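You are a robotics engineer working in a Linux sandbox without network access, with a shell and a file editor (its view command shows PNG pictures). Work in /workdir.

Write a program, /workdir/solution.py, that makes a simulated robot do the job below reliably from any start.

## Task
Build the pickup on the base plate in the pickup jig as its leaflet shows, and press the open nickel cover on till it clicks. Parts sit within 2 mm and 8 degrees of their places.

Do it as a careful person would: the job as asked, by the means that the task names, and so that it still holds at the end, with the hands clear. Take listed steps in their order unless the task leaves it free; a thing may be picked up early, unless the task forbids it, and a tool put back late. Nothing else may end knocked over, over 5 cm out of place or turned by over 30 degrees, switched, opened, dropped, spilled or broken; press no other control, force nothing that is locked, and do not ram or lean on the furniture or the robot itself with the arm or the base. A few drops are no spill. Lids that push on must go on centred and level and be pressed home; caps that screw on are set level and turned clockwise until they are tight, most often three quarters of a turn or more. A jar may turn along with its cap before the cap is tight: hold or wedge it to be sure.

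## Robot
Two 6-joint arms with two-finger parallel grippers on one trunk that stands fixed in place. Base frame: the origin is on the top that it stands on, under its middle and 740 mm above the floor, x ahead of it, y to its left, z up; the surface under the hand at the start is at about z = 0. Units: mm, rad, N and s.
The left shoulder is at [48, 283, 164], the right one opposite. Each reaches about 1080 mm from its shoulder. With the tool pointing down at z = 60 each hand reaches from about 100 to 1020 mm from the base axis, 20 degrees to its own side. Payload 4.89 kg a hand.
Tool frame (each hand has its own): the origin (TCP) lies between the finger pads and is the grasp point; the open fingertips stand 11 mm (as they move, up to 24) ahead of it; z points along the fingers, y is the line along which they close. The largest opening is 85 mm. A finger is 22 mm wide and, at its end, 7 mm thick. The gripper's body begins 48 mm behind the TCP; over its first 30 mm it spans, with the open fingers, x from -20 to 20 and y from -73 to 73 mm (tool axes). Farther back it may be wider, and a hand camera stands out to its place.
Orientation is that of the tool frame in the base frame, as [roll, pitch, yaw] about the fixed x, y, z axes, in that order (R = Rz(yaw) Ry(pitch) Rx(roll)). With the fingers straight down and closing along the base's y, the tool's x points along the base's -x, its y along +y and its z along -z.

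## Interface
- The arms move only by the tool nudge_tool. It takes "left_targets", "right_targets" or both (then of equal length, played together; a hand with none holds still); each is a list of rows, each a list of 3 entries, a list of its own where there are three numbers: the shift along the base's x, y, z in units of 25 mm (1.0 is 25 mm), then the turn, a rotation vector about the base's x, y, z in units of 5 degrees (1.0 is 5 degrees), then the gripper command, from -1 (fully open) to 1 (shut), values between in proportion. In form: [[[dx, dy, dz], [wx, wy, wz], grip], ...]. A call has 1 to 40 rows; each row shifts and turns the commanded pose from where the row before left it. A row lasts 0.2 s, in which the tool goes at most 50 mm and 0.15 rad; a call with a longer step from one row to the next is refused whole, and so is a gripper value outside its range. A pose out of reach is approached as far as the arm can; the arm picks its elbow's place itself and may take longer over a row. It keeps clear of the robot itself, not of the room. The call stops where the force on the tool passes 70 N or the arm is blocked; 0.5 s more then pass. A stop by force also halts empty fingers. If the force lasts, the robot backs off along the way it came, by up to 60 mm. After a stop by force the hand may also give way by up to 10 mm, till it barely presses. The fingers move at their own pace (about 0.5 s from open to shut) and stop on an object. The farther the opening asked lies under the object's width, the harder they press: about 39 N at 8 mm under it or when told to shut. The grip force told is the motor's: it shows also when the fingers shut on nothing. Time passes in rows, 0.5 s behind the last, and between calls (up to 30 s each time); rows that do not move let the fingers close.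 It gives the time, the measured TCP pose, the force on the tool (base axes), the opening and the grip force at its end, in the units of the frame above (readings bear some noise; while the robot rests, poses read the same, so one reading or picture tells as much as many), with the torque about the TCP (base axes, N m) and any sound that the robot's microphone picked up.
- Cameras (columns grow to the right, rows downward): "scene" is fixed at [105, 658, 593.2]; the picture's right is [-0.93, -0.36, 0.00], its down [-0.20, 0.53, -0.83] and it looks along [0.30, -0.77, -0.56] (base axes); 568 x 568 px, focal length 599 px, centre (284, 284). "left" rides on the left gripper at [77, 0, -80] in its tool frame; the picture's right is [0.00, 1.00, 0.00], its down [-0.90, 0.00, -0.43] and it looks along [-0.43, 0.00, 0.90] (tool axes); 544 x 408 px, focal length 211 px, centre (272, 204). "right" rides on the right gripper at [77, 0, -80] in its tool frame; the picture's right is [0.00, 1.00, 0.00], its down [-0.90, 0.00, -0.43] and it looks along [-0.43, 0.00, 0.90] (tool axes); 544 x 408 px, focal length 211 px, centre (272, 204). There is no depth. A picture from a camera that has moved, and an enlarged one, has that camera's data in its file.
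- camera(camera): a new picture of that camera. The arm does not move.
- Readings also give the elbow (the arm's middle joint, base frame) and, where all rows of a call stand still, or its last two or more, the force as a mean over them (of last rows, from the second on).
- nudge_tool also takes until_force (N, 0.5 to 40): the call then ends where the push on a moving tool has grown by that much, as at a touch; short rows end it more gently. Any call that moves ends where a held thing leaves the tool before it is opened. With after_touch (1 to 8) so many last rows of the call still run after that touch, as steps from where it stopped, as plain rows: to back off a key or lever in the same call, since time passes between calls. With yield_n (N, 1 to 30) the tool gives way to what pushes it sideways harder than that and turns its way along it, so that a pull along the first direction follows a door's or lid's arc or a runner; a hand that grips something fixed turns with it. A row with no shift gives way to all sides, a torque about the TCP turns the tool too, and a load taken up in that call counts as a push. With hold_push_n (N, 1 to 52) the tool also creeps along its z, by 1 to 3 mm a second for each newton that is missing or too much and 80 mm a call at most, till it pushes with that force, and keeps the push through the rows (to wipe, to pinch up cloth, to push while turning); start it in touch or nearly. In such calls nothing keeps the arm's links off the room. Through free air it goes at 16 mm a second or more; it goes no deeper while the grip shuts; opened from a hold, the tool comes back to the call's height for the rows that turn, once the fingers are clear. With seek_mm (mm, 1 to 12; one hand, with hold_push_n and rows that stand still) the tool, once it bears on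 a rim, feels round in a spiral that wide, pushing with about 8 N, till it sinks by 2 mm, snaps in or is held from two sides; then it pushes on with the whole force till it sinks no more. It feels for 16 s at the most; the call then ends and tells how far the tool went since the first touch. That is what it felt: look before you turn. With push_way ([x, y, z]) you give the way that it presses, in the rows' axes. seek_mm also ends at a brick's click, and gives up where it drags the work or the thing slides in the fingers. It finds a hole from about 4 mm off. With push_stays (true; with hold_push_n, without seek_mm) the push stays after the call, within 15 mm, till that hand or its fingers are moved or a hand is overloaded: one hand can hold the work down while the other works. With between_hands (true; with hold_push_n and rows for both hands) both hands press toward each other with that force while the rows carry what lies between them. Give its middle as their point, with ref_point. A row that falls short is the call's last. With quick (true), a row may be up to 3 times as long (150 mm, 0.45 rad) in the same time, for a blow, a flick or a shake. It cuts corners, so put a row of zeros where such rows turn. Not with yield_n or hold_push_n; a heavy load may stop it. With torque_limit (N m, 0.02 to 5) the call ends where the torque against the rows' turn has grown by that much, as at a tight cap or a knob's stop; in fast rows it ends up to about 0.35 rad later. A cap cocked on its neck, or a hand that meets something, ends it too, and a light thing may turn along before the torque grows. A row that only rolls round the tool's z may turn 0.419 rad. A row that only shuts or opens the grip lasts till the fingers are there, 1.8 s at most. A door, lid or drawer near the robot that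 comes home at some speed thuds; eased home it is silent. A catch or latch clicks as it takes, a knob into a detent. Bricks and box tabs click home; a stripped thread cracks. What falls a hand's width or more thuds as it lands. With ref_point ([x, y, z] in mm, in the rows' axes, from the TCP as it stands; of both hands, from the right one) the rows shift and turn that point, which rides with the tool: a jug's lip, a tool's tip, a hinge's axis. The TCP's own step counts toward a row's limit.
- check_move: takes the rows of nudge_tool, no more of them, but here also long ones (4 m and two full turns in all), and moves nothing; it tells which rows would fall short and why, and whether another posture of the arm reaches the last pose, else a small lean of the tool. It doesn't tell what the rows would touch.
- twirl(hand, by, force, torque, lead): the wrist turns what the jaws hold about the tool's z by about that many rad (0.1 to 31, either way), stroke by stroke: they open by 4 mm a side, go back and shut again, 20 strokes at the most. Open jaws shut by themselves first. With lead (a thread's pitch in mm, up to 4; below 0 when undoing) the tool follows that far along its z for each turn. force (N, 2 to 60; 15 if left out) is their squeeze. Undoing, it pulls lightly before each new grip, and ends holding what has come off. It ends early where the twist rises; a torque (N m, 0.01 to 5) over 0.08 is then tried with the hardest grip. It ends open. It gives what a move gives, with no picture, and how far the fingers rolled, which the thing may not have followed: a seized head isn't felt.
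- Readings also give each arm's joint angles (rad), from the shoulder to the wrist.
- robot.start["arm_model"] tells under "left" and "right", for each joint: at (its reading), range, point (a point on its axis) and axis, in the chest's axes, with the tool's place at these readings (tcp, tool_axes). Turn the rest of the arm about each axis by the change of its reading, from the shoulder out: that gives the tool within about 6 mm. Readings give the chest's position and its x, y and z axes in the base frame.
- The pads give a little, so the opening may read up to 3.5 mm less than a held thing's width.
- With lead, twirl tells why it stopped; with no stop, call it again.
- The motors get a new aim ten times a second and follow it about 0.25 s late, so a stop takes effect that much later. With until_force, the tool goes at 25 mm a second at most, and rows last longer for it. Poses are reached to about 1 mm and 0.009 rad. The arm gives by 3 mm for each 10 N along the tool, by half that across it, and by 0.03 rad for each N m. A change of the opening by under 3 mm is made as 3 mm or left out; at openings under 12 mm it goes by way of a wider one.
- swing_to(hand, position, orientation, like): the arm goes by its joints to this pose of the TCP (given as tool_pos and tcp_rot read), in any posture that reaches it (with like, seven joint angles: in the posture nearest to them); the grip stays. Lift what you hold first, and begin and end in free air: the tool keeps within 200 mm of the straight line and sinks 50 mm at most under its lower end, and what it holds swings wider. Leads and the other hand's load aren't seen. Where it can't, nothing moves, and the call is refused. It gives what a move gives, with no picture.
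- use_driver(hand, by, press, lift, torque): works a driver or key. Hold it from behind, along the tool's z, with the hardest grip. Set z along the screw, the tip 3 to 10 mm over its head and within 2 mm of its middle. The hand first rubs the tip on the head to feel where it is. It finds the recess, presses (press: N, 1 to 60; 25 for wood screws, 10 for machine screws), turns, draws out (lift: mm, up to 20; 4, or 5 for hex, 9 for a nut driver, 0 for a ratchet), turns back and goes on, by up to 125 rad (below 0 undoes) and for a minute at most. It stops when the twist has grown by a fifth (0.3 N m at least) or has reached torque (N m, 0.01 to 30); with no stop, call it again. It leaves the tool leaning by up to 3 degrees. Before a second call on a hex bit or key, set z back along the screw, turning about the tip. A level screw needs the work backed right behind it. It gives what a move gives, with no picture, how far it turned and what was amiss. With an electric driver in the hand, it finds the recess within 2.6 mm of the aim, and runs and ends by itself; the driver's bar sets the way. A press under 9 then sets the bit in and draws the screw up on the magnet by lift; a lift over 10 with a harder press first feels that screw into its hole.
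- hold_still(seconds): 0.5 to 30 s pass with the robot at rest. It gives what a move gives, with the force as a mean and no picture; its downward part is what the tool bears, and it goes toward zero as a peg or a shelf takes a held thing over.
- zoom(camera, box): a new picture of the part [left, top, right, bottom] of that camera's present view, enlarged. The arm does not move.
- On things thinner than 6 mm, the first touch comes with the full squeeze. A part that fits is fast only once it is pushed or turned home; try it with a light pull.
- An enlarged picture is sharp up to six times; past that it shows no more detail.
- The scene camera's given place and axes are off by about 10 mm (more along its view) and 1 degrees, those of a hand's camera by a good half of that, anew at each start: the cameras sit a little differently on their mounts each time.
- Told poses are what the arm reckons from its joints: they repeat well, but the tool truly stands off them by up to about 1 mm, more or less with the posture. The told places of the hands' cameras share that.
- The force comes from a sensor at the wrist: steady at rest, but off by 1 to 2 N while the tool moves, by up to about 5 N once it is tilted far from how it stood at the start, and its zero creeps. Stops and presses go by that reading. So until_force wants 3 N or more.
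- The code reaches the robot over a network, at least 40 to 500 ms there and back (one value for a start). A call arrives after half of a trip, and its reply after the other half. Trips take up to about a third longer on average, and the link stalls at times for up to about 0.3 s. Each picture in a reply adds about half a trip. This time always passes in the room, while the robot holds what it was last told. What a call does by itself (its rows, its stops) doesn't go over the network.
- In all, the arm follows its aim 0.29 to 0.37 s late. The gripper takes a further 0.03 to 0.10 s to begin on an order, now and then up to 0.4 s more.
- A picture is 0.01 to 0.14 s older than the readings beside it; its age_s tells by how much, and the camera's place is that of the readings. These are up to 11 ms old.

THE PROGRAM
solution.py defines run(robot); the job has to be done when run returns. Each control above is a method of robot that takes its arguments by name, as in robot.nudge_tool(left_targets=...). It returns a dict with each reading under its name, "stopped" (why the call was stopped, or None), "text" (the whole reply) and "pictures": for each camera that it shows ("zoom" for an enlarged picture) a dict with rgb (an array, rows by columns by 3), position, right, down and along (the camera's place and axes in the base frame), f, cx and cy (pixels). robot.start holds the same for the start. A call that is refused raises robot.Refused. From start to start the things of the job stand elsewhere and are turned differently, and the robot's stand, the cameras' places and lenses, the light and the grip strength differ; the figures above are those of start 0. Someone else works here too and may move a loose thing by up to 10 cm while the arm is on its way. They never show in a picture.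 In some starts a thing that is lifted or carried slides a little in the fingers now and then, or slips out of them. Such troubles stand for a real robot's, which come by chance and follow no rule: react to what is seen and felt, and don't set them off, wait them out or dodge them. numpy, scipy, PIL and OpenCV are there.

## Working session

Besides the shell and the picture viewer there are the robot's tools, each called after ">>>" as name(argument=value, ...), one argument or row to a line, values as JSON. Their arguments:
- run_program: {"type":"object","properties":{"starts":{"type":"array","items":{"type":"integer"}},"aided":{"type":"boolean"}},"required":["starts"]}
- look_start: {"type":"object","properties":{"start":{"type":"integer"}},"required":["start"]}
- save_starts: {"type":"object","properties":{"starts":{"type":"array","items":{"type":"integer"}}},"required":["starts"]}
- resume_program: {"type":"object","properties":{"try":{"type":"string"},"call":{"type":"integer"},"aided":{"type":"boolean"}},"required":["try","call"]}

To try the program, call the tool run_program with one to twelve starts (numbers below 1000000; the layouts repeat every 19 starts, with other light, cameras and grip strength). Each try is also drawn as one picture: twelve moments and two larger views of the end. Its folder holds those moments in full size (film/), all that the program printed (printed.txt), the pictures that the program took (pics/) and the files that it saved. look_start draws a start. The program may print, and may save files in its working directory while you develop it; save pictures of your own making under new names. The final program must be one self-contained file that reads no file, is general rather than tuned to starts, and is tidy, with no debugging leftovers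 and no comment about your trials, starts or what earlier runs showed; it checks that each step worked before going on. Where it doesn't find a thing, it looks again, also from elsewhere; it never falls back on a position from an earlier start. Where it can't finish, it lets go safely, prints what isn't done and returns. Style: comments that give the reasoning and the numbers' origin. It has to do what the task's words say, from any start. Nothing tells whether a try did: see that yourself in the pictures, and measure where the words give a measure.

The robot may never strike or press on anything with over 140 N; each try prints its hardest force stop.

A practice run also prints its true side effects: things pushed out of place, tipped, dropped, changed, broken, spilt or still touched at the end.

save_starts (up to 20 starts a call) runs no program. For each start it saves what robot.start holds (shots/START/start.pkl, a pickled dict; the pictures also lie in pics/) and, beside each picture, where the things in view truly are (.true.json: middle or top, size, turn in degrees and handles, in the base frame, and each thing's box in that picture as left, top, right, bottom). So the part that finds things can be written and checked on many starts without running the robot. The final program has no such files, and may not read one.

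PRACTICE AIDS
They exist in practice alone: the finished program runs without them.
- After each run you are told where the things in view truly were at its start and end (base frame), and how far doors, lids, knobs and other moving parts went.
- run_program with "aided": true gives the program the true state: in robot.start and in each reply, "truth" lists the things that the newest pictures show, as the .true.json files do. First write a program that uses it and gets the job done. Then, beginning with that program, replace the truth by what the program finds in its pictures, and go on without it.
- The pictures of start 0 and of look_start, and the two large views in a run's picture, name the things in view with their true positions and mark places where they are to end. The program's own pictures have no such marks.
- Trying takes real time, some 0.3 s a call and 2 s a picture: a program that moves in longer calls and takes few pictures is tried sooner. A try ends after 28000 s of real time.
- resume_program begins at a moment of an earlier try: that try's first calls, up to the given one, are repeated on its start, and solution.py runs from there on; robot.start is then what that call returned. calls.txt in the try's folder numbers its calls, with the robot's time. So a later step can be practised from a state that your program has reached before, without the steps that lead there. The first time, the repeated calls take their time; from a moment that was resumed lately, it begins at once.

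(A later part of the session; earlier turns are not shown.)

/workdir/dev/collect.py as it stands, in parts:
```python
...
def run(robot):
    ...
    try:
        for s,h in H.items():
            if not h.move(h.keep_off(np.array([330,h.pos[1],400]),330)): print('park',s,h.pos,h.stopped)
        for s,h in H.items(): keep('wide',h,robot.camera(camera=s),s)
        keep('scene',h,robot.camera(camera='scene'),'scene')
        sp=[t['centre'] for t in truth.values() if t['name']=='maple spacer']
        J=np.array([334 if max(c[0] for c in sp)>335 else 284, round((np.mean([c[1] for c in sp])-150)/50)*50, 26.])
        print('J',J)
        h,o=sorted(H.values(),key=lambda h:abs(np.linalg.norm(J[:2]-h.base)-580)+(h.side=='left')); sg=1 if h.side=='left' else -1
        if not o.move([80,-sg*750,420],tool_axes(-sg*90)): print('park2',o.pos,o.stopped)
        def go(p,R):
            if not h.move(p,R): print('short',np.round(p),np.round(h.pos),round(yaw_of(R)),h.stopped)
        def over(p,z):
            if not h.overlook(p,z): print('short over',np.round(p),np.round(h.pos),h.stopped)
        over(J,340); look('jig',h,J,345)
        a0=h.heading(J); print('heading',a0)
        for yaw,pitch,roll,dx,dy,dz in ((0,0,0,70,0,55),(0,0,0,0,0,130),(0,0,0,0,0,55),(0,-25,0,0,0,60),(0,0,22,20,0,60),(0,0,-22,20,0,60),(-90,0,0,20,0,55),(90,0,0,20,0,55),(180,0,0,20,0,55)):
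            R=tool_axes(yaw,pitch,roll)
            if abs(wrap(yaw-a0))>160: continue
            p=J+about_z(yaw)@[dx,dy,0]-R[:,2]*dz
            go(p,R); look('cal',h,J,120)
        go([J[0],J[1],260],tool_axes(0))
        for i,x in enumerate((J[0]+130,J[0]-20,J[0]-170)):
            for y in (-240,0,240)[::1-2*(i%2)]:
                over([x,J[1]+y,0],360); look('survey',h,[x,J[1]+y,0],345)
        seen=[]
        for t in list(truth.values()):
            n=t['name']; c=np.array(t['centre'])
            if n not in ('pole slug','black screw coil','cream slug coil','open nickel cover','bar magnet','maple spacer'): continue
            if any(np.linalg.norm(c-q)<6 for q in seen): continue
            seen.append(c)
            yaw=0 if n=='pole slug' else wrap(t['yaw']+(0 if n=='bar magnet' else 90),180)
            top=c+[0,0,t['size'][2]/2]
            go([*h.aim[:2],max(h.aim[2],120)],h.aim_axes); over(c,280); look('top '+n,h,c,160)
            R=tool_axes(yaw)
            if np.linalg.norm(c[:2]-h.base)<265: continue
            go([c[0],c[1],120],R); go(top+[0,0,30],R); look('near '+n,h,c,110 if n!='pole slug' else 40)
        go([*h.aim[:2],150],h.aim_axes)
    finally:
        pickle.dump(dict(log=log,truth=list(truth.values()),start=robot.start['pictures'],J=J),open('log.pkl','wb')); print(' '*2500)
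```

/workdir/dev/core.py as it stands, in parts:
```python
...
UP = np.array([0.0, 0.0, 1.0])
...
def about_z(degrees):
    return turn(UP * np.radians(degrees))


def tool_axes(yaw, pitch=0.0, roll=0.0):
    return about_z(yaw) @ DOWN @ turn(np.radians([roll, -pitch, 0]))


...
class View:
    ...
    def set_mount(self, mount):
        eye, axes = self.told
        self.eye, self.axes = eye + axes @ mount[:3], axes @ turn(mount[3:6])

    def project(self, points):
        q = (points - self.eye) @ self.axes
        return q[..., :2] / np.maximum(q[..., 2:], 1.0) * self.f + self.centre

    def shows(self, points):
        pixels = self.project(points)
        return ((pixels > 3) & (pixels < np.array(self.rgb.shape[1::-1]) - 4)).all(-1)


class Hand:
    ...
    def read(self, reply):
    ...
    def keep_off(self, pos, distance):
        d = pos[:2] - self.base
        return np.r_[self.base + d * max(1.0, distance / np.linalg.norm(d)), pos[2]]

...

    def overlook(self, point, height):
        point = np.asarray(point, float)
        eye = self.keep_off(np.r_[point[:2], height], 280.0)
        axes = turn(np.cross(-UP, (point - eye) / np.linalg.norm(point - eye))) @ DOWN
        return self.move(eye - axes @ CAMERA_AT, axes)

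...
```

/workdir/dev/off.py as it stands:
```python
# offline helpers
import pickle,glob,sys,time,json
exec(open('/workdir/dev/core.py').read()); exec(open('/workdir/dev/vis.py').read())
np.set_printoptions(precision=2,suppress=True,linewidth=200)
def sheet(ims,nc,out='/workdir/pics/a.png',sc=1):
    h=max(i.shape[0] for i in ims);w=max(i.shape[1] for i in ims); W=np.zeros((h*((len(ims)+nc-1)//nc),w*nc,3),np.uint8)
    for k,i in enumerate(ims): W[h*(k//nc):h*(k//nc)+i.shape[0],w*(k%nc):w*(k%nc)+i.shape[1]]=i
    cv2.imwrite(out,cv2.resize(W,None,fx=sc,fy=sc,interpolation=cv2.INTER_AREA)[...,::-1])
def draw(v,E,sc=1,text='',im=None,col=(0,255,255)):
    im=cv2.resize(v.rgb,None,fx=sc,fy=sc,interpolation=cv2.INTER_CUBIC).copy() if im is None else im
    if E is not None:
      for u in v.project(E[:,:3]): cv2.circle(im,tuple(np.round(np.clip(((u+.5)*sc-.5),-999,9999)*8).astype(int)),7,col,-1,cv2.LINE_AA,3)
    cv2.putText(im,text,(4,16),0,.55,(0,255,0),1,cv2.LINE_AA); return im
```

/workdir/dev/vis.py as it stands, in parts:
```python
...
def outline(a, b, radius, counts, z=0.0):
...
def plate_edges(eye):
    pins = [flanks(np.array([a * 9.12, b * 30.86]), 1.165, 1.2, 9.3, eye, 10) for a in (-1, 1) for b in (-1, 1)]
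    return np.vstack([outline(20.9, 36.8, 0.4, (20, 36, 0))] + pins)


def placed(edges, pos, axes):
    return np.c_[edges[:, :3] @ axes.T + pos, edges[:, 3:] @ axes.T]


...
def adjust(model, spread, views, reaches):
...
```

```bash
cd /workdir; for d in runs/014*; do echo $d $(grep -v '^ *$' $d/printed.txt | cut -c1-300); done
```

```text
runs/014_start19 J [334. 0. 26.] heading 41.50041587292015 short over [164. 240. 0.] [241. 176. 280.] None
runs/014_start20 J [334. 500. 26.] heading 44.04780928677184
runs/014_start21 J [334. 0. 26.] heading 41.50041587292015 short over [164. 240. 0.] [241. 176. 280.] None
runs/014_start22 J [284. 50. 26.] heading 49.71747147302048 short over [264. 290. 0.] [396. 290. 281.] None short over [114. 290. 0.] [191. 156. 280.] None
runs/014_start23 J [334. 100. 26.] heading 49.136167112694274 short over [464. 340. 0.] [541. 277. 279.] None short over [314. 340. 0.] [423. 326. 280.] None short over [164. 340. 0.] [241. 176. 280.] None short over [320. 250. 16.] [243. 177. 279.] None short [320. 250. 120.] [243. 177. 279.] -90 None short [320. 250. 48.] [242. 177. 278.] -90 None short over [278. 250. 16.] [242. 177. 278.] None short [278. 250. 120.] [242. 177. 278.] 0 None short [278. 250. 48.] [242. 177. 278.] 0 None short over [360. 249. 16.] [242. 177. 278.] None short [360. 249. 120.] [242. 177. 278.] 4 None short [360. 249. 48.] [242. 177. 278.] 4 None
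runs/014_start24 J [ 334. -100. 26.] heading -49.136167112694274 short over [ 464. -340. 0.] [ 506. -301. 276.] None short over [ 314. -340. 0.] [ 391. -281. 280.] None short over [ 164. -340. 0.] [ 391. -281. 280.] None short over [ 164. -100. 0.] [ 388. -278. 280.] None
runs/014_start25 J [334. 0. 26.] heading 41.50041587292015 short over [164. 240. 0.] [241. 176. 280.] None
runs/014_start26 J [284. -50. 26.] heading -49.71747147302048 short over [ 264. -290. 0.] [ 341. -223. 280.] None short over [ 114. -290. 0.] [ 341. -223. 280.] None
runs/014_start27 J [ 334. -100. 26.] heading -49.136167112694274 short over [ 464. -340. 0.] [ 507. -300. 276.] None short over [ 314. -340. 0.] [ 391. -283. 280.] None short over [ 164. -340. 0.] [ 391. -283. 280.] None short over [ 164. -100. 0.] [ 391. -283. 280.] None
runs/014_start28 J [284. 50. 26.] heading 49.71747147302048 short over [264. 290. 0.] [398. 290. 280.] None short over [114. 290. 0.] [191. 156. 280.] None short over [293. 310. 9.] [380. 300. 191.] None short [293. 310. 120.] [378. 300. 190.] 82 None short [293. 310. 48.] [376. 300. 188.] 82 None short over [186. 4. 7.] [376. 300. 188.] None short [186. 4. 120.] [376. 300. 188.] 0 None short [186. 4. 44.] [376. 300. 188.] 0 None short over [97. 78. 6.] [376. 300. 188.] None short [ 97. 78. 120.] [376. 300. 188.] 42 None short [97. 78. 42.] [376. 300. 188.] 42 None
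```

```bash
cd /workdir
python - <<'E'
s=open('/workdir/dev/core.py').read()
s=s.replace('''    def overlook(self, point, height):
        point = np.asarray(point, float)
        eye = self.keep_off(np.r_[point[:2], height], 280.0)
''','''    def overlook(self, point, eye):
        point = np.asarray(point, float)
        eye = self.keep_off(np.asarray(eye, float), 280.0)
''')
open('/workdir/dev/core.py','w').write(s)
s=open('/workdir/dev/collect.py').read()
s=s.replace("(h.side=='left'))","(h.side=='right'))").replace("[80,-sg*750,420],tool_axes(-sg*90)","[-190,-sg*850,400],tool_axes(-sg*90)")
s=s.replace("def over(p,z):","def over(p,z,k=1):").replace("h.overlook(p,z)","h.overlook(p,[*(J+k*(p-J))[:2],z])").replace("J[1]+y,0],360)","J[1]+y,0],360,.6)").replace("over(c,280)","over(c,280,.8)")
open('/workdir/dev/collect.py','w').write(s)
E
cat dev/core.py dev/collect.py > solution.py
```

```text
(no output)
```

>>> run_program(
  starts=[29,30,31,32,33,34,35,36,37,42,39,47],
  aided=true,
)

```text
start 29: the program ran to its end; ended at 159 s after 118 calls; force stops 0; side effects: none; picture: runs/015_start29/film.png
truly, at the start (base frame, mm): bar magnet middle [307.0, 144.0, 16.0], turned -84.0 degrees; maple spacer middle [278.0, 150.0, 16.0], turned -90.0 degrees; maple spacer middle [362.0, 150.0, 16.0], turned -90.0 degrees; cream slug coil middle [251.0, 2.0, 6.0], turned 109.0 degrees; black screw coil middle [460.0, 198.0, 6.0], turned 129.0 degrees; pole slug middle [430.0, -20.0, 7.0], turned -137.0 degrees; pole slug middle [431.0, 96.0, 7.0], turned 16.0 degrees; open nickel cover middle [170.0, -212.0, 9.0], turned -35.0 degrees; pickup leaflet middle [613.0, -21.0, 133.0], turned -90.0 degrees; brass tuner washer middle [400.0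, 340.0, 15.0], turned -90.0 degrees; brass tuner washer middle [400.0, 380.0, 15.0], turned -90.0 degrees; cracked bridge middle [355.0, -350.0, 8.0], turned -90.0 degrees; brass tuner washer middle [400.0, 420.0, 15.0], turned -90.0 degrees; white bone nut middle [465.0, 475.0, 5.0], turned -90.0 degrees; brass tuner washer middle [400.0, 460.0, 15.0], turned -90.0 degrees; pickup base plate middle [341.0, -13.0, 24.0], turned -90.0 degrees
truly, at the end (base frame, mm): bar magnet middle [307.0, 144.0, 16.0], turned -84.0 degrees; maple spacer middle [278.0, 150.0, 16.0], turned -90.0 degrees; maple spacer middle [362.0, 150.0, 16.0], turned -90.0 degrees; cream slug coil middle [251.0, 2.0, 6.0], turned 109.0 degrees; black screw coil middle [460.0, 198.0, 6.0], turned 129.0 degrees; pole slug middle [180.0, 109.0, 7.0], turned 101.0 degrees; open nickel cover middle [170.0, -212.0, 9.0], turned -35.0 degrees; pickup base plate middle [341.0, -13.0, 24.0], turned -90.0 degrees; tuner nut middle [250.0, 318.0, 3.0], turned -90.0 degrees; ukulele tuner middle [319.0, 318.0, 21.0], turned -90.0 degrees; tuner nut middle [250.0, 368.0, 3.0], turned -90.0 degrees; ukulele tuner middle [319.0, 368.0, 21.0], turned -90.0 degrees; tuner nut middle [250.0, 418.0, 3.0], turned -90.0 degrees; ukulele tuner middle [319.0, 418.0, 21.0], turned -90.0 degrees; brass tuner washer middle [400.0, 380.0, 15.0], turned -90.0 degrees; tuner nut middle [250.0, 468.0, 3.0], turned -90.0 degrees

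start 30: the program ran to its end; ended at 157 s after 118 calls; force stops 0; side effects: none; picture: runs/015_start30/film.png
truly, at the start (base frame, mm): bar magnet middle [313.0, 156.0, 16.0], turned -87.0 degrees; maple spacer middle [278.0, 150.0, 16.0], turned -90.0 degrees; maple spacer middle [362.0, 150.0, 16.0], turned -90.0 degrees; cream slug coil middle [503.0, 2.0, 6.0], turned 92.0 degrees; black screw coil middle [214.0, -184.0, 6.0], turned -157.0 degrees; open nickel cover middle [234.0, 20.0, 9.0], turned 80.0 degrees; pickup leaflet middle [629.0, 0.0, 133.0], turned -90.0 degrees; resonator leaflet middle [629.0, -600.0, 133.0], turned -90.0 degrees; brass tuner washer middle [400.0, 340.0, 15.0], turned -90.0 degrees; brass tuner washer middle [400.0, 380.0, 15.0], turned -90.0 degrees; ukulele tuner middle [319.0, 318.0, 21.0], turned -90.0 degrees; cracked bridge middle [355.0, -350.0, 8.0], turned -90.0 degrees; brass tuner washer middle [400.0, 420.0, 15.0], turned -90.0 degrees; pickup base plate middle [341.0, -13.0, 24.0], turned -90.0 degrees; brass thumb screw middle [320.0, -447.0, 62.0], turned -90.0 degrees; ukulele tuner middle [319.0, 368.0, 21.0], turned -90.0 degrees
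truly, at the end (base frame, mm): bar magnet middle [313.0, 156.0, 16.0], turned -87.0 degrees; maple spacer middle [278.0, 150.0, 16.0], turned -90.0 degrees; maple spacer middle [362.0, 150.0, 16.0], turned -90.0 degrees; cream slug coil middle [503.0, 2.0, 6.0], turned 92.0 degrees; black screw coil middle [214.0, -184.0, 6.0], turned -157.0 degrees; pole slug middle [160.0, -68.0, 7.0], turned 126.0 degrees; open nickel cover middle [234.0, 20.0, 9.0], turned 80.0 degrees; pickup base plate middle [341.0, -13.0, 24.0], turned -90.0 degrees; cracked bridge middle [355.0, -350.0, 8.0], turned -90.0 degrees; brass thumb screw middle [320.0, -447.0, 62.0], turned -90.0 degrees; tuner nut middle [250.0, 318.0, 3.0], turned -90.0 degrees; ukulele tuner middle [319.0, 318.0, 21.0], turned -90.0 degrees

start 31: the program ran to its end; ended at 195 s after 118 calls; force stops 0; side effects: none; picture: runs/015_start31/film.png
truly, at the start (base frame, mm): bar magnet middle [312.0, 141.0, 16.0], turned -90.0 degrees; maple spacer middle [278.0, 150.0, 16.0], turned -90.0 degrees; maple spacer middle [341.0, 150.0, 16.0], turned -88.0 degrees; cream slug coil middle [230.0, 173.0, 6.0], turned 78.0 degrees; black screw coil middle [184.0, 65.0, 6.0], turned 148.0 degrees; pole slug middle [414.0, 32.0, 7.0], turned 62.0 degrees; pole slug middle [505.0, -160.0, 7.0], turned -142.0 degrees; open nickel cover middle [447.0, 182.0, 9.0], turned 115.0 degrees; pickup leaflet middle [629.0, 0.0, 133.0], turned -90.0 degrees; brass tuner washer middle [400.0, 340.0, 15.0], turned -90.0 degrees; brass tuner washer middle [400.0, 380.0, 15.0], turned -90.0 degrees; resonator leaflet middle [629.0, -600.0, 133.0], turned -90.0 degrees; brass tuner washer middle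 [400.0, 420.0, 15.0], turned -90.0 degrees; cracked bridge middle [355.0, -350.0, 8.0], turned -90.0 degrees; brass thumb screw middle [320.0, -447.0, 62.0], turned -90.0 degrees; white bone nut middle [465.0, 475.0, 5.0], turned -90.0 degrees
truly, at the end (base frame, mm): bar magnet middle [312.0, 141.0, 16.0], turned -90.0 degrees; maple spacer middle [278.0, 150.0, 16.0], turned -90.0 degrees; maple spacer middle [341.0, 150.0, 16.0], turned -88.0 degrees; cream slug coil middle [230.0, 173.0, 6.0], turned 78.0 degrees; black screw coil middle [184.0, 65.0, 6.0], turned 148.0 degrees; pole slug middle [187.0, -93.0, 7.0], turned 96.0 degrees; open nickel cover middle [447.0, 182.0, 9.0], turned 115.0 degrees; pickup base plate middle [341.0, -13.0, 24.0], turned -90.0 degrees; cracked bridge middle [355.0, -350.0, 8.0], turned -90.0 degrees; brass thumb screw middle [320.0, -447.0, 62.0], turned -90.0 degrees; tuner nut middle [250.0, 318.0, 3.0], turned -90.0 degrees; pickup leaflet middle [629.0, 0.0, 133.0], turned -90.0 degrees

start 32: the program ran to its end; ended at 196 s after 118 calls; force stops 0; side effects: none; picture: runs/015_start32/film.png
truly, at the start (base frame, mm): bar magnet middle [310.0, 42.0, 16.0], turned -94.0 degrees; maple spacer middle [278.0, 50.0, 16.0], turned -90.0 degrees; maple spacer middle [362.0, 50.0, 16.0], turned -90.0 degrees; cream slug coil middle [440.0, -26.0, 6.0], turned -123.0 degrees; black screw coil middle [199.0, -197.0, 6.0], turned 85.0 degrees; pole slug middle [429.0, 97.0, 7.0], turned -114.0 degrees; pole slug middle [401.0, -106.0, 7.0], turned 96.0 degrees; pole slug middle [238.0, -179.0, 7.0], turned 41.0 degrees; pole slug middle [493.0, 53.0, 7.0], turned -53.0 degrees; pole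 slug middle [394.0, -30.0, 7.0], turned 11.0 degrees; open nickel cover middle [436.0, -266.0, 9.0], turned 98.0 degrees; brass tuner washer middle [400.0, 240.0, 15.0], turned -90.0 degrees; brass tuner washer middle [400.0, 280.0, 15.0], turned -90.0 degrees; brass tuner washer middle [400.0, 320.0, 15.0], turned -90.0 degrees; white bone nut middle [465.0, 375.0, 5.0], turned -90.0 degrees; brass tuner washer middle [400.0, 360.0, 15.0], turned -90.0 degrees
truly, at the end (base frame, mm): bar magnet middle [310.0, 42.0, 16.0], turned -94.0 degrees; maple spacer middle [278.0, 50.0, 16.0], turned -90.0 degrees; maple spacer middle [362.0, 50.0, 16.0], turned -90.0 degrees; cream slug coil middle [440.0, -26.0, 6.0], turned -123.0 degrees; black screw coil middle [199.0, -197.0, 6.0], turned 85.0 degrees; pole slug middle [423.0, -199.0, 7.0], turned -180.0 degrees; pole slug middle [429.0, 97.0, 7.0], turned -114.0 degrees; pole slug middle [401.0, -106.0, 7.0], turned 96.0 degrees; pole slug middle [238.0, -179.0, 7.0], turned 41.0 degrees; pole slug middle [493.0, 53.0, 7.0], turned -53.0 degrees; pole slug middle [394.0, -30.0, 7.0], turned 11.0 degrees; open nickel cover middle [436.0, -266.0, 9.0], turned 98.0 degrees; pickup base plate middle [341.0, -113.0, 24.0], turned -90.0 degrees; pickup leaflet middle [629.0, -100.0, 133.0], turned -90.0 degrees; cracked bridge middle [355.0, -450.0, 8.0], turned -90.0 degrees

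start 33: the program ran to its end; ended at 184 s after 118 calls; force stops 0; side effects: none; picture: runs/015_start33/film.png
truly, at the start (base frame, mm): bar magnet middle [313.0, 152.0, 16.0], turned -79.0 degrees; maple spacer middle [278.0, 150.0, 16.0], turned -90.0 degrees; maple spacer middle [362.0, 150.0, 16.0], turned -90.0 degrees; cream slug coil middle [251.0, -110.0, 6.0], turned 62.0 degrees; black screw coil middle [185.0, 97.0, 6.0], turned -173.0 degrees; pole slug middle [403.0, -213.0, 7.0], turned -161.0 degrees; open nickel cover middle [473.0, -242.0, 9.0], turned -76.0 degrees; pickup leaflet middle [613.0, 88.0, 133.0], turned -85.0 degrees; resonator leaflet middle [629.0, -600.0, 133.0], turned -90.0 degrees; brass thumb screw middle [320.0, -447.0, 62.0], turned -90.0 degrees; pickup base plate middle [341.0, -13.0, 24.0], turned -90.0 degrees; cover plate middle [320.0, -520.0, 66.0], turned -90.0 degrees; cracked bridge middle [355.0, -350.0, 8.0], turned -90.0 degrees; brass thumb screw middle [320.0, -593.0, 62.0], turned -90.0 degrees; resonator ukulele middle [320.0, -677.0, 39.0], turned -90.0 degrees; brass tuner washer middle [400.0, 340.0, 15.0], turned -90.0 degrees
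truly, at the end (base frame, mm): bar magnet middle [313.0, 152.0, 16.0], turned -79.0 degrees; maple spacer middle [278.0, 150.0, 16.0], turned -90.0 degrees; maple spacer middle [362.0, 150.0, 16.0], turned -90.0 degrees; cream slug coil middle [251.0, -110.0, 6.0], turned 62.0 degrees; black screw coil middle [185.0, 97.0, 6.0], turned -173.0 degrees; pole slug middle [148.0, -37.0, 7.0], turned 20.0 degrees; open nickel cover middle [473.0, -242.0, 9.0], turned -76.0 degrees; pickup base plate middle [341.0, -13.0, 24.0], turned -90.0 degrees; tuner nut middle [250.0, 318.0, 3.0], turned -90.0 degrees; cracked bridge middle [355.0, -350.0, 8.0], turned -90.0 degrees; ukulele tuner middle [319.0, 318.0, 21.0], turned -90.0 degrees; tuner nut middle [250.0, 368.0, 3.0], turned -90.0 degrees

start 34: the program ran to its end; ended at 168 s after 118 calls; force stops 0; side effects: none; picture: runs/015_start34/film.png
truly, at the start (base frame, mm): bar magnet middle [322.0, 155.0, 16.0], turned -90.0 degrees; maple spacer middle [278.0, 150.0, 16.0], turned -90.0 degrees; maple spacer middle [362.0, 150.0, 16.0], turned -90.0 degrees; cream slug coil middle [405.0, 27.0, 6.0], turned -83.0 degrees; black screw coil middle [328.0, -263.0, 6.0], turned 146.0 degrees; pole slug middle [390.0, -80.0, 7.0], turned 90.0 degrees; pole slug middle [259.0, -114.0, 7.0], turned -82.0 degrees; pole slug middle [269.0, -76.0, 7.0], turned -82.0 degrees; pole slug middle [391.0, -154.0, 7.0], turned 27.0 degrees; pole slug middle [275.0, 34.0, 7.0], turned 26.0 degrees; open nickel cover middle [449.0, -63.0, 9.0], turned 41.0 degrees; pickup leaflet middle [624.0, -86.0, 133.0], turned -91.0 degrees; cracked bridge middle [355.0, -350.0, 8.0], turned -90.0 degrees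; brass thumb screw middle [320.0, -447.0, 62.0], turned -90.0 degrees; brass tuner washer middle [400.0, 340.0, 15.0], turned -90.0 degrees; brass tuner washer middle [400.0, 380.0, 15.0], turned -90.0 degrees
truly, at the end (base frame, mm): bar magnet middle [322.0, 155.0, 16.0], turned -90.0 degrees; maple spacer middle [278.0, 150.0, 16.0], turned -90.0 degrees; maple spacer middle [362.0, 150.0, 16.0], turned -90.0 degrees; cream slug coil middle [405.0, 27.0, 6.0], turned -83.0 degrees; black screw coil middle [328.0, -263.0, 6.0], turned 146.0 degrees; pole slug middle [275.0, 34.0, 7.0], turned 26.0 degrees; pole slug middle [233.0, 62.0, 7.0], turned 19.0 degrees; open nickel cover middle [449.0, -63.0, 9.0], turned 41.0 degrees; pickup base plate middle [341.0, -13.0, 24.0], turned -90.0 degrees; tuner nut middle [250.0, 318.0, 3.0], turned -90.0 degrees; ukulele tuner middle [319.0, 318.0, 21.0], turned -90.0 degrees; tuner nut middle [250.0, 368.0, 3.0], turned -90.0 degrees; ukulele tuner middle [319.0, 368.0, 21.0], turned -90.0 degrees; brass tuner washer middle [400.0, 340.0, 15.0], turned -90.0 degrees; brass tuner washer middle [400.0, 380.0, 15.0], turned -90.0 degrees; tuner nut middle [250.0, 418.0, 3.0], turned -90.0 degrees

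start 35: the program ran to its end; ended at 167 s after 118 calls; force stops 0; side effects: none; picture: runs/015_start35/film.png
truly, at the start (base frame, mm): bar magnet middle [322.0, 155.0, 16.0], turned -86.0 degrees; maple spacer middle [278.0, 150.0, 16.0], turned -90.0 degrees; maple spacer middle [362.0, 150.0, 16.0], turned -90.0 degrees; cream slug coil middle [233.0, 84.0, 6.0], turned 91.0 degrees; black screw coil middle [216.0, -101.0, 6.0], turned 44.0 degrees; pole slug middle [461.0, 109.0, 7.0], turned -17.0 degrees; pole slug middle [439.0, 172.0, 7.0], turned 179.0 degrees; open nickel cover middle [438.0, 59.0, 9.0], turned 171.0 degrees; pickup leaflet middle [629.0, 0.0, 133.0], turned -90.0 degrees; tuner leaflet middle [628.0, 610.0, 133.0], turned -90.0 degrees; white bone nut middle [465.0, 475.0, 5.0], turned -90.0 degrees; pickup base plate middle [341.0, -13.0, 24.0], turned -90.0 degrees; cracked bridge middle [355.0, -350.0, 8.0], turned -90.0 degrees; ukulele neck middle [445.0, 712.0, 11.0], turned -90.0 degrees; ukulele tuner middle [319.0, 468.0, 21.0], turned -90.0 degrees; ukulele tuner middle [319.0, 418.0, 21.0], turned -90.0 degrees
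truly, at the end (base frame, mm): bar magnet middle [322.0, 155.0, 16.0], turned -86.0 degrees; maple spacer middle [278.0, 150.0, 16.0], turned -90.0 degrees; maple spacer middle [362.0, 150.0, 16.0], turned -90.0 degrees; cream slug coil middle [233.0, 84.0, 6.0], turned 91.0 degrees; black screw coil middle [216.0, -101.0, 6.0], turned 44.0 degrees; pole slug middle [165.0, -73.0, 7.0], turned 75.0 degrees; open nickel cover middle [438.0, 59.0, 9.0], turned 171.0 degrees; pickup base plate middle [341.0, -13.0, 24.0], turned -90.0 degrees; cracked bridge middle [355.0, -350.0, 8.0], turned -90.0 degrees; brass thumb screw middle [320.0, -447.0, 62.0], turned -90.0 degrees; tuner nut middle [250.0, 318.0, 3.0], turned -90.0 degrees; ukulele tuner middle [319.0, 318.0, 21.0], turned -90.0 degrees

start 36: the program ran to its end; ended at 156 s after 118 calls; force stops 0; side effects: none; picture: runs/015_start36/film.png
truly, at the start (base frame, mm): bar magnet middle [260.0, 104.0, 16.0], turned -90.0 degrees; maple spacer middle [229.0, 100.0, 16.0], turned -89.0 degrees; maple spacer middle [312.0, 100.0, 16.0], turned -90.0 degrees; cream slug coil middle [382.0, 25.0, 6.0], turned 91.0 degrees; black screw coil middle [397.0, -122.0, 6.0], turned -66.0 degrees; pole slug middle [410.0, -57.0, 7.0], turned -130.0 degrees; pole slug middle [419.0, -35.0, 7.0], turned 166.0 degrees; open nickel cover middle [144.0, 23.0, 9.0], turned 62.0 degrees; pickup leaflet middle [568.0, -47.0, 133.0], turned -88.0 degrees; pickup base plate middle [291.0, -63.0, 24.0], turned -90.0 degrees; tuner leaflet middle [579.0, 560.0, 133.0], turned -90.0 degrees; white bone nut middle [415.0, 425.0, 5.0], turned -90.0 degrees; resonator leaflet middle [579.0, -650.0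, 133.0], turned -90.0 degrees
truly, at the end (base frame, mm): bar magnet middle [260.0, 104.0, 16.0], turned -90.0 degrees; maple spacer middle [229.0, 100.0, 16.0], turned -89.0 degrees; maple spacer middle [312.0, 100.0, 16.0], turned -90.0 degrees; cream slug coil middle [382.0, 25.0, 6.0], turned 91.0 degrees; black screw coil middle [397.0, -122.0, 6.0], turned -66.0 degrees; pole slug middle [149.0, -190.0, 7.0], turned -168.0 degrees; open nickel cover middle [144.0, 23.0, 9.0], turned 62.0 degrees; pickup base plate middle [291.0, -63.0, 24.0], turned -90.0 degrees; pickup leaflet middle [568.0, -47.0, 133.0], turned -88.0 degrees

start 37: the program ran to its end; ended at 204 s after 118 calls; force stops 0; side effects: none; picture: runs/015_start37/film.png
truly, at the start (base frame, mm): bar magnet middle [327.0, 48.0, 16.0], turned -79.0 degrees; maple spacer middle [279.0, 52.0, 16.0], turned -89.0 degrees; maple spacer middle [362.0, 50.0, 16.0], turned -90.0 degrees; cream slug coil middle [478.0, -15.0, 6.0], turned -151.0 degrees; black screw coil middle [241.0, -98.0, 6.0], turned 21.0 degrees; pole slug middle [406.0, -78.0, 7.0], turned 116.0 degrees; pole slug middle [419.0, -102.0, 7.0], turned 160.0 degrees; pole slug middle [400.0, -22.0, 7.0], turned -73.0 degrees; pole slug middle [400.0, -211.0, 7.0], turned -148.0 degrees; open nickel cover middle [488.0, -145.0, 9.0], turned -78.0 degrees; brass tuner washer middle [400.0, 240.0, 15.0], turned -90.0 degrees; brass tuner washer middle [400.0, 280.0, 15.0], turned -90.0 degrees; pickup leaflet middle [629.0, -100.0, 133.0], turned -90.0 degrees; brass tuner washer middle [400.0, 320.0, 15.0], turned -90.0 degrees; white bone nut middle [465.0, 375.0, 5.0], turned -90.0 degrees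; brass tuner washer middle [400.0, 360.0, 15.0], turned -90.0 degrees
truly, at the end (base frame, mm): bar magnet middle [327.0, 48.0, 16.0], turned -79.0 degrees; maple spacer middle [279.0, 52.0, 16.0], turned -89.0 degrees; maple spacer middle [362.0, 50.0, 16.0], turned -90.0 degrees; cream slug coil middle [478.0, -15.0, 6.0], turned -151.0 degrees; black screw coil middle [241.0, -98.0, 6.0], turned 21.0 degrees; pole slug middle [193.0, -262.0, 7.0], turned 8.0 degrees; open nickel cover middle [488.0, -145.0, 9.0], turned -78.0 degrees; pickup base plate middle [341.0, -113.0, 24.0], turned -90.0 degrees; cracked bridge middle [355.0, -450.0, 8.0], turned -90.0 degrees; brass thumb screw middle [320.0, -547.0, 62.0], turned -90.0 degrees; cover plate middle [320.0, -620.0, 66.0], turned -90.0 degrees; resonator ukulele middle [320.0, -777.0, 39.0], turned -90.0 degrees

start 42: the program ran to its end; ended at 186 s after 118 calls; force stops 0; side effects: none; picture: runs/015_start42/film.png
truly, at the start (base frame, mm): bar magnet middle [320.0, 250.0, 16.0], turned -90.0 degrees; maple spacer middle [278.0, 250.0, 16.0], turned -90.0 degrees; maple spacer middle [360.0, 249.0, 16.0], turned -86.0 degrees; cream slug coil middle [414.0, -42.0, 6.0], turned -130.0 degrees; black screw coil middle [208.0, -7.0, 6.0], turned 85.0 degrees; pole slug middle [432.0, 11.0, 7.0], turned -99.0 degrees; open nickel cover middle [451.0, 147.0, 9.0], turned 107.0 degrees; pickup leaflet middle [623.0, 120.0, 133.0], turned -91.0 degrees; resonator leaflet middle [629.0, -500.0, 133.0], turned -90.0 degrees; cracked bridge middle [355.0, -250.0, 8.0], turned -90.0 degrees; brass thumb screw middle [320.0, -347.0, 62.0], turned -90.0 degrees; pickup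 base plate middle [341.0, 87.0, 24.0], turned -90.0 degrees; cover plate middle [320.0, -420.0, 66.0], turned -90.0 degrees; new bridge middle [320.0, -420.0, 58.0], turned -90.0 degrees; brass tuner washer middle [400.0, 440.0, 15.0], turned -90.0 degrees; brass tuner washer middle [400.0, 480.0, 15.0], turned -90.0 degrees
truly, at the end (base frame, mm): bar magnet middle [320.0, 250.0, 16.0], turned -90.0 degrees; maple spacer middle [278.0, 250.0, 16.0], turned -90.0 degrees; maple spacer middle [360.0, 249.0, 16.0], turned -86.0 degrees; cream slug coil middle [414.0, -42.0, 6.0], turned -130.0 degrees; black screw coil middle [248.0, -98.0, 6.0], turned 100.0 degrees; pole slug middle [379.0, 184.0, 7.0], turned -162.0 degrees; pole slug middle [214.0, -144.0, 7.0], turned 65.0 degrees; pole slug middle [229.0, 125.0, 7.0], turned -128.0 degrees; pole slug middle [394.0, -157.0, 7.0], turned -178.0 degrees; pole slug middle [259.0, 142.0, 7.0], turned 130.0 degrees; open nickel cover middle [451.0, 147.0, 9.0], turned 107.0 degrees; cracked bridge middle [355.0, -250.0, 8.0], turned -90.0 degrees; brass thumb screw middle [320.0, -347.0, 62.0], turned -90.0 degrees; pickup base plate middle [341.0, 87.0, 24.0], turned -90.0 degrees; cover plate middle [320.0, -420.0, 66.0], turned -90.0 degrees; new bridge middle [320.0, -420.0, 58.0], turned -90.0 degrees

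start 39: the program ran to its end; ended at 138 s after 109 calls; force stops 0; side effects: none; picture: runs/015_start39/film.png
truly, at the start (base frame, mm): bar magnet middle [329.0, 648.0, 16.0], turned -97.0 degrees; maple spacer middle [278.0, 650.0, 16.0], turned -90.0 degrees; maple spacer middle [362.0, 650.0, 16.0], turned -90.0 degrees; cream slug coil middle [296.0, 742.0, 6.0], turned -109.0 degrees; black screw coil middle [236.0, 492.0, 6.0], turned 24.0 degrees; open nickel cover middle [401.0, 746.0, 9.0], turned -169.0 degrees; brass thumb screw middle [320.0, 53.0, 62.0], turned -90.0 degrees; cover plate middle [320.0, -20.0, 66.0], turned -90.0 degrees; resonator leaflet middle [629.0, -100.0, 133.0], turned -90.0 degrees; brass thumb screw middle [320.0, -93.0, 62.0], turned -90.0 degrees; resonator ukulele middle [320.0, -177.0, 39.0], turned -90.0 degrees; cracked bridge middle [355.0, 150.0, 8.0], turned -90.0 degrees; tuner nut middle [250.0, 868.0, 3.0], turned -90.0 degrees; tuner nut middle [250.0, 968.0, 3.0], turned -90.0 degrees; ukulele tuner middle [319.0, 918.0, 21.0], turned -90.0 degrees; ukulele tuner middle [319.0, 868.0, 21.0], turned -90.0 degrees
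truly, at the end (base frame, mm): bar magnet middle [329.0, 648.0, 16.0], turned -97.0 degrees; maple spacer middle [278.0, 650.0, 16.0], turned -90.0 degrees; maple spacer middle [362.0, 650.0, 16.0], turned -90.0 degrees; cream slug coil middle [296.0, 742.0, 6.0], turned -109.0 degrees; black screw coil middle [236.0, 492.0, 6.0], turned 24.0 degrees; pole slug middle [233.0, 301.0, 7.0], turned 82.0 degrees; open nickel cover middle [401.0, 746.0, 9.0], turned -169.0 degrees; pickup base plate middle [341.0, 487.0, 24.0], turned -90.0 degrees; brass thumb screw middle [320.0, 53.0, 62.0], turned -90.0 degrees; pickup leaflet middle [621.0, 516.0, 133.0], turned -89.0 degrees; cover plate middle [320.0, -20.0, 66.0], turned -90.0 degrees; resonator ukulele middle [320.0, -177.0, 39.0], turned -90.0 degrees; brass thumb screw middle [320.0, -93.0, 62.0], turned -90.0 degrees

start 47: the program ran to its end; ended at 156 s after 118 calls; force stops 0; side effects: none; picture: runs/015_start47/film.png
truly, at the start (base frame, mm): bar magnet middle [270.0, 200.0, 16.0], turned -90.0 degrees; maple spacer middle [228.0, 200.0, 16.0], turned -90.0 degrees; maple spacer middle [312.0, 200.0, 16.0], turned -90.0 degrees; cream slug coil middle [97.0, 78.0, 6.0], turned 132.0 degrees; black screw coil middle [391.0, 205.0, 6.0], turned 176.0 degrees; pole slug middle [433.0, -6.0, 7.0], turned -136.0 degrees; pole slug middle [370.0, 104.0, 7.0], turned 176.0 degrees; pole slug middle [449.0, 223.0, 7.0], turned -137.0 degrees; open nickel cover middle [293.0, 310.0, 9.0], turned -8.0 degrees; pickup leaflet middle [579.0, 50.0, 133.0], turned -90.0 degrees; brass tuner washer middle [350.0, 390.0, 15.0], turned -90.0 degrees; brass tuner washer middle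 [350.0, 430.0, 15.0], turned -90.0 degrees; brass tuner washer middle [350.0, 470.0, 15.0], turned -90.0 degrees; white bone nut middle [415.0, 525.0, 5.0], turned -90.0 degrees; brass tuner washer middle [350.0, 510.0, 15.0], turned -90.0 degrees; tuner leaflet middle [578.0, 660.0, 133.0], turned -90.0 degrees
truly, at the end (base frame, mm): bar magnet middle [270.0, 200.0, 16.0], turned -90.0 degrees; maple spacer middle [228.0, 200.0, 16.0], turned -90.0 degrees; maple spacer middle [312.0, 200.0, 16.0], turned -90.0 degrees; cream slug coil middle [97.0, 78.0, 6.0], turned 132.0 degrees; black screw coil middle [391.0, 205.0, 6.0], turned 176.0 degrees; pole slug middle [370.0, 104.0, 7.0], turned 176.0 degrees; pole slug middle [208.0, -65.0, 7.0], turned -116.0 degrees; pole slug middle [449.0, 223.0, 7.0], turned -137.0 degrees; pole slug middle [228.0, -159.0, 7.0], turned 144.0 degrees; pole slug middle [186.0, 4.0, 7.0], turned -157.0 degrees; open nickel cover middle [293.0, 310.0, 9.0], turned -8.0 degrees; cracked bridge middle [305.0, -300.0, 8.0], turned -90.0 degrees; pickup base plate middle [291.0, 37.0, 24.0], turned -90.0 degrees; brass thumb screw middle [270.0, -397.0, 62.0], turned -90.0 degrees; cover plate middle [270.0, -470.0, 66.0], turned -90.0 degrees; resonator ukulele middle [270.0, -627.0, 39.0], turned -90.0 degrees
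```

```bash
cd /workdir; for d in runs/015*; do echo $d $(grep -v '^ *$' $d/printed.txt | cut -c1-300); done
```

```text
runs/015_start29 J [334. 0. 26.] heading -41.50041587292015
runs/015_start30 J [334. 0. 26.] heading -41.50041587292015
runs/015_start31 J [334. 0. 26.] heading -41.50041587292015
runs/015_start32 J [ 334. -100. 26.] heading -49.136167112694274
runs/015_start33 J [334. 0. 26.] heading -41.50041587292015
runs/015_start34 J [334. 0. 26.] heading -41.50041587292015
runs/015_start35 J [334. 0. 26.] heading -41.50041587292015
runs/015_start36 J [284. -50. 26.] heading -49.71747147302048
runs/015_start37 J [ 334. -100. 26.] heading -49.136167112694274
runs/015_start39 J [334. 500. 26.] heading 44.04780928677184
runs/015_start42 J [334. 100. 26.] heading 49.136167112694274
runs/015_start47 J [284. 50. 26.] heading 49.71747147302048
```

```bash
cd /workdir; cat >> dev/vis.py <<'E'


def flatten(view, centre, half, cell):
    ticks = [np.arange(-n, n + 1) * cell for n in np.ceil(np.broadcast_to(half, 2) / cell).astype(int)]
    grid = np.stack(np.meshgrid(*ticks, [0.0], indexing="ij"), -1)[:, :, 0] + centre
    pixels = view.project(grid).astype(np.float32)
    coarser = cell * view.f / max((centre - view.eye) @ view.axes[:, 2], 50.0)
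    image = cv2.GaussianBlur(view.image, (0, 0), 0.4 * coarser) if coarser > 1.4 else view.image
    flat = cv2.remap(image, pixels[..., 0], pixels[..., 1], cv2.INTER_LINEAR, borderMode=cv2.BORDER_REPLICATE)
    return grid, flat, view.shows(grid)


def directions(flat, faint=0.15):
    gx, gy = cv2.Sobel(flat, -1, 0, 1, scale=1 / 8), cv2.Sobel(flat, -1, 1, 0, scale=1 / 8)
    field = np.dstack([(gx * gx - gy * gy).sum(2), (2 * gx * gy).sum(2)])
    return field / (np.linalg.norm(field, axis=2, keepdims=True) + np.float32(faint ** 2))


def match(view, shape, centre, half, yaws, cell, count=1):
    centre = np.asarray(centre, float)
    stamps = []
    for yaw in yaws:
        edges = placed(shape(about_z(-yaw) @ (view.eye - centre)), centre, about_z(yaw))
        ends = [view.eye + (p - view.eye) * (centre[2] - view.eye[2]) / (p[:, 2:] - view.eye[2]) - centre
                for p in (edges[:, :3], edges[:, :3] + 0.05 * edges[:, 3:])]
        along = (ends[1] - ends[0])[:, :2] @ [1, 1j]
        doubled = -(along / (np.abs(along) + 1e-12)) ** 2 / len(along)
        stamps.append((np.round(ends[0][:, :2] / cell).astype(int), np.c_[doubled.real, doubled.imag]))
    rim = max(np.abs(cells).max() for cells, _ in stamps)
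    grid, flat, shown = flatten(view, centre, np.add(half, rim * cell), cell)
    field = directions(flat) * shown[..., None]
    scores = []
    for cells, values in stamps:
        stamp = np.zeros((2 * rim + 1, 2 * rim + 1, 2), np.float32)
        np.add.at(stamp, tuple((cells + rim).T), values)
        scores.append(cv2.matchTemplate(field, stamp, cv2.TM_CCORR))
    best, which = np.max(scores, 0), np.argmax(scores, 0)
    found = []
    for _ in range(count):
        i, j = np.unravel_index(best.argmax(), best.shape)
        found.append((best[i, j], grid[i + rim, j + rim], yaws[which[i, j]]))
        cv2.circle(best, (int(j), int(i)), int(15 / cell), -1.0, -1)
    return found
E
cat > /tmp/a.py <<'E'
exec(open('/workdir/dev/off.py').read())
from scipy.optimize import least_squares
def calib(views,guess,extra=False):
    seen=[]
    for v in views:
        v.set_mount(np.zeros(6))
        s,p,yaw=max((match(v,plate_edges,guess+UP*dz,18,[-2,0,2],.4)[0] for dz in (-9,-6,-3,0,3,6,9)),key=lambda m:m[0])
        seen.append((s,v.project(placed(outline(20.9,36.8,.4,(2,2,0)),p,about_z(yaw))[:,:3])))
    C=outline(20.9,36.8,.4,(2,2,0))
    def res(x):
        out=[]
        for v,(s,px) in zip(views,seen):
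            v.set_mount(x[:6]); out.append((v.project(placed(C,guess+x[6:9],about_z(x[9]))[:,:3])-px).ravel())
        return np.concatenate(out+[x[:6]/[5,5,5,.015,.015,.015]])
    x0=least_squares(res,np.zeros(10),loss='soft_l1',f_scale=2,x_scale=[1,1,1,.01,.01,.01,1,1,1,1]).x
    r=res(x0)[:-6].reshape(len(views),-1); 
    f0=[v.f for v in views]
    def model(x,v):
        y=x[:10]+x0; v.set_mount(y[:6]); R=about_z(y[9]); p=guess+y[6:9]
        if extra: v.f=f0[views.index(v)]*(1+x[10])
        return placed(plate_edges(R.T@(v.eye-p)),p,R)
    x,q=adjust(model,[3,3,3,.01,.01,.01,3,3,3,2]+[.02]*extra,views,(5,3,2,2))
    per=[]
    y=x[:10]+x0
    for v in views:
        v.set_mount(y[:6]); p=guess+y[6:9]
        def m2(x,v): R=about_z(y[9]+x[3]); return placed(plate_edges(R.T@(v.eye-p)),p+x[:3],R)
        per.append(adjust(m2,[1,1,0,1],[v],(3,2,2))[0][:2])
    return y,q,[s for s,_ in seen],np.abs(r).max(1),x[10:],np.array(per)
out={}
for d in sorted(glob.glob('runs/01[45]*/log.pkl')):
    D=pickle.load(open(d,'rb')); V=[View(l['pic']) for l in D['log'] if l['tag']=='cal']; t=time.time()
    y,q,s,r,e,per=calib(V,D['J']); out[d]=y
    print(d[5:16],D['log'][-1]['side'][0],y[:3],y[3:6]*1000,y[6:],'q %.2f s %.2f r %.1f'%(q,min(s),r.max()),'per',np.abs(per).max(0),'%.1fs'%(time.time()-t),end=' ')
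    y,q,s,r,e,per=calib(V,D['J'],True); print(e*100,y[8].round(2))
pickle.dump(out,open('dev/mounts.pkl','wb'))
E
python /tmp/a.py
```

```text
014_start19 r [-4.31  6.45 -2.76] [-0.94  6.88  1.26] [-0.81 -0.38 -0.52  0.26] q 0.69 s 0.70 r 3.7 per [0.59 0.43] 1.8s [-1.36] -0.26
014_start20 l [ 1.65  4.46 -4.93] [-8.93 -8.28  4.45] [ 0.66  0.16  0.37 -0.38] q 0.77 s 0.71 r 5.0 per [0.2 0.2] 1.8s [-0.78] 0.47
014_start21 r [ 4.92  0.86 -2.81] [ 3.72  5.46 12.07] [ 2.71  0.49 -0.05 -0.53] q 0.71 s 0.82 r 3.7 per [0.49 0.27] 1.8s [-1.07] -0.02
014_start22 r [3.21 4.85 0.74] [0.12 3.02 6.73] [-0.09 -0.51  0.65 -0.29] q 0.69 s 0.77 r 4.0 per [0.49 0.1 ] 1.7s [-1.59] 0.9
014_start23 r [-4.4  -0.28 -8.35] [ 1.44 -1.09  0.89] [ 0.22 -0.7  -0.05 -0.11] q 0.75 s 0.79 r 4.7 per [0.2  0.36] 1.7s [0.1] -0.05
014_start24 l [ 0.67  0.72 -0.11] [ -6.28 -12.05  -5.29] [ 1.7  -0.15 -0.06  0.07] q 0.67 s 0.73 r 3.7 per [0.28 0.57] 1.7s [-0.44] -0.11
014_start25 r [  4.01  -2.32 -12.9 ] [ 9.62 -3.57 -0.96] [ 2.24 -0.89 -0.01  0.27] q 0.78 s 0.51 r 3.4 per [0.56 0.44] 1.8s [-1.75] 0.04
014_start26 l [3.88 8.43 5.77] [ -6.78 -11.84  -7.12] [ 1.81  0.4   0.38 -0.06] q 0.76 s 0.64 r 4.5 per [0.1  0.27] 1.8s [-0.39] 0.37
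014_start27 l [ 1.39  6.31 -0.12] [-6.24  3.1  -3.18] [ 0.32  0.22  0.52 -0.02] q 0.76 s 0.65 r 5.2 per [0.48 0.36] 1.8s [-0.67] 0.54
014_start28 r [-6.47  1.68  0.69] [17.39  1.1  -5.75] [ 1.1   1.   -0.4  -0.08] q 0.77 s 0.80 r 6.8 per [0.45 0.13] 1.8s [-0.71] -0.4
015_start29 l [ 3.78 -5.98 -6.3 ] [-5.16  5.3  -2.69] [ 0.62 -0.49  0.62 -0.09] q 0.78 s 0.75 r 3.8 per [0.57 0.2 ] 1.8s [-1.62] 0.77
015_start30 l [-0.27 -4.96 -4.96] [ 4.3  -5.19 -6.29] [ 0.56 -0.12  0.33  0.23] q 0.75 s 0.72 r 4.4 per [0.42 0.17] 1.8s [-0.44] 0.33
015_start31 l [-1.62 -0.83 -4.26] [-1.22 -2.01  6.63] [ 1.98 -0.23  0.37 -0.41] q 0.71 s 0.80 r 3.4 per [0.54 0.28] 2.0s [-1.77] 0.55
015_start32 l [-5.38 -0.91 -2.54] [-6.72 -4.65  2.71] [ 2.18  0.77 -0.23 -0.06] q 0.66 s 0.67 r 3.6 per [0.46 0.36] 1.9s [-0.1] -0.25
015_start33 l [-5.2   1.49  2.73] [ 3.16  1.59 19.77] [ 0.65 -0.42 -0.02 -0.03] q 0.79 s 0.67 r 6.9 per [0.38 0.28] 2.1s [-0.56] 0.08
015_start34 l [-0.92  0.68 -8.25] [ 3.67 13.2  -3.91] [ 1.98 -0.5  -0.66  0.03] q 0.65 s 0.67 r 4.9 per [0.37 0.48] 2.1s [0.24] -0.66
015_start35 l [-5.43 -0.47  3.33] [3.2  9.55 0.82] [ 0.55 -0.26 -0.39 -0.  ] q 0.73 s 0.75 r 4.0 per [0.47 0.4 ] 1.9s [-0.97] -0.12
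015_start36 l [ -5.16  -6.53 -10.09] [-4.03  0.85 -2.05] [0.81 0.36 0.05 0.17] q 0.72 s 0.76 r 4.7 per [0.67 0.34] 2.0s [-1.36] -0.29
015_start37 l [-2.19 -0.53 -2.68] [16.28 -1.01 -0.1 ] [ 1.51 -0.27 -0.62 -0.38] q 0.67 s 0.72 r 4.6 per [0.6  0.46] 1.9s [0.2] -0.62
015_start39 l [ 0.49 -0.5  -7.86] [-3.52  4.5  -1.2 ] [ 0.35  0.54 -0.08 -0.14] q 0.73 s 0.73 r 4.4 per [0.39 0.11] 1.9s [-1.49] 0.11
015_start42 r [ 3.02  1.54 -8.14] [-1.15  1.32  8.89] [ 2.05 -0.53  0.05 -0.03] q 0.80 s 0.80 r 2.7 per [0.55 0.3 ] 1.9s [-1.88] 0.22
015_start47 r [-2.07  0.66  7.28] [ 4.71 -0.79 -8.85] [1.29 1.67 0.03 0.2 ] q 0.80 s 0.80 r 4.7 per [0.35 0.12] 1.8s [-1.99] 0.19
```

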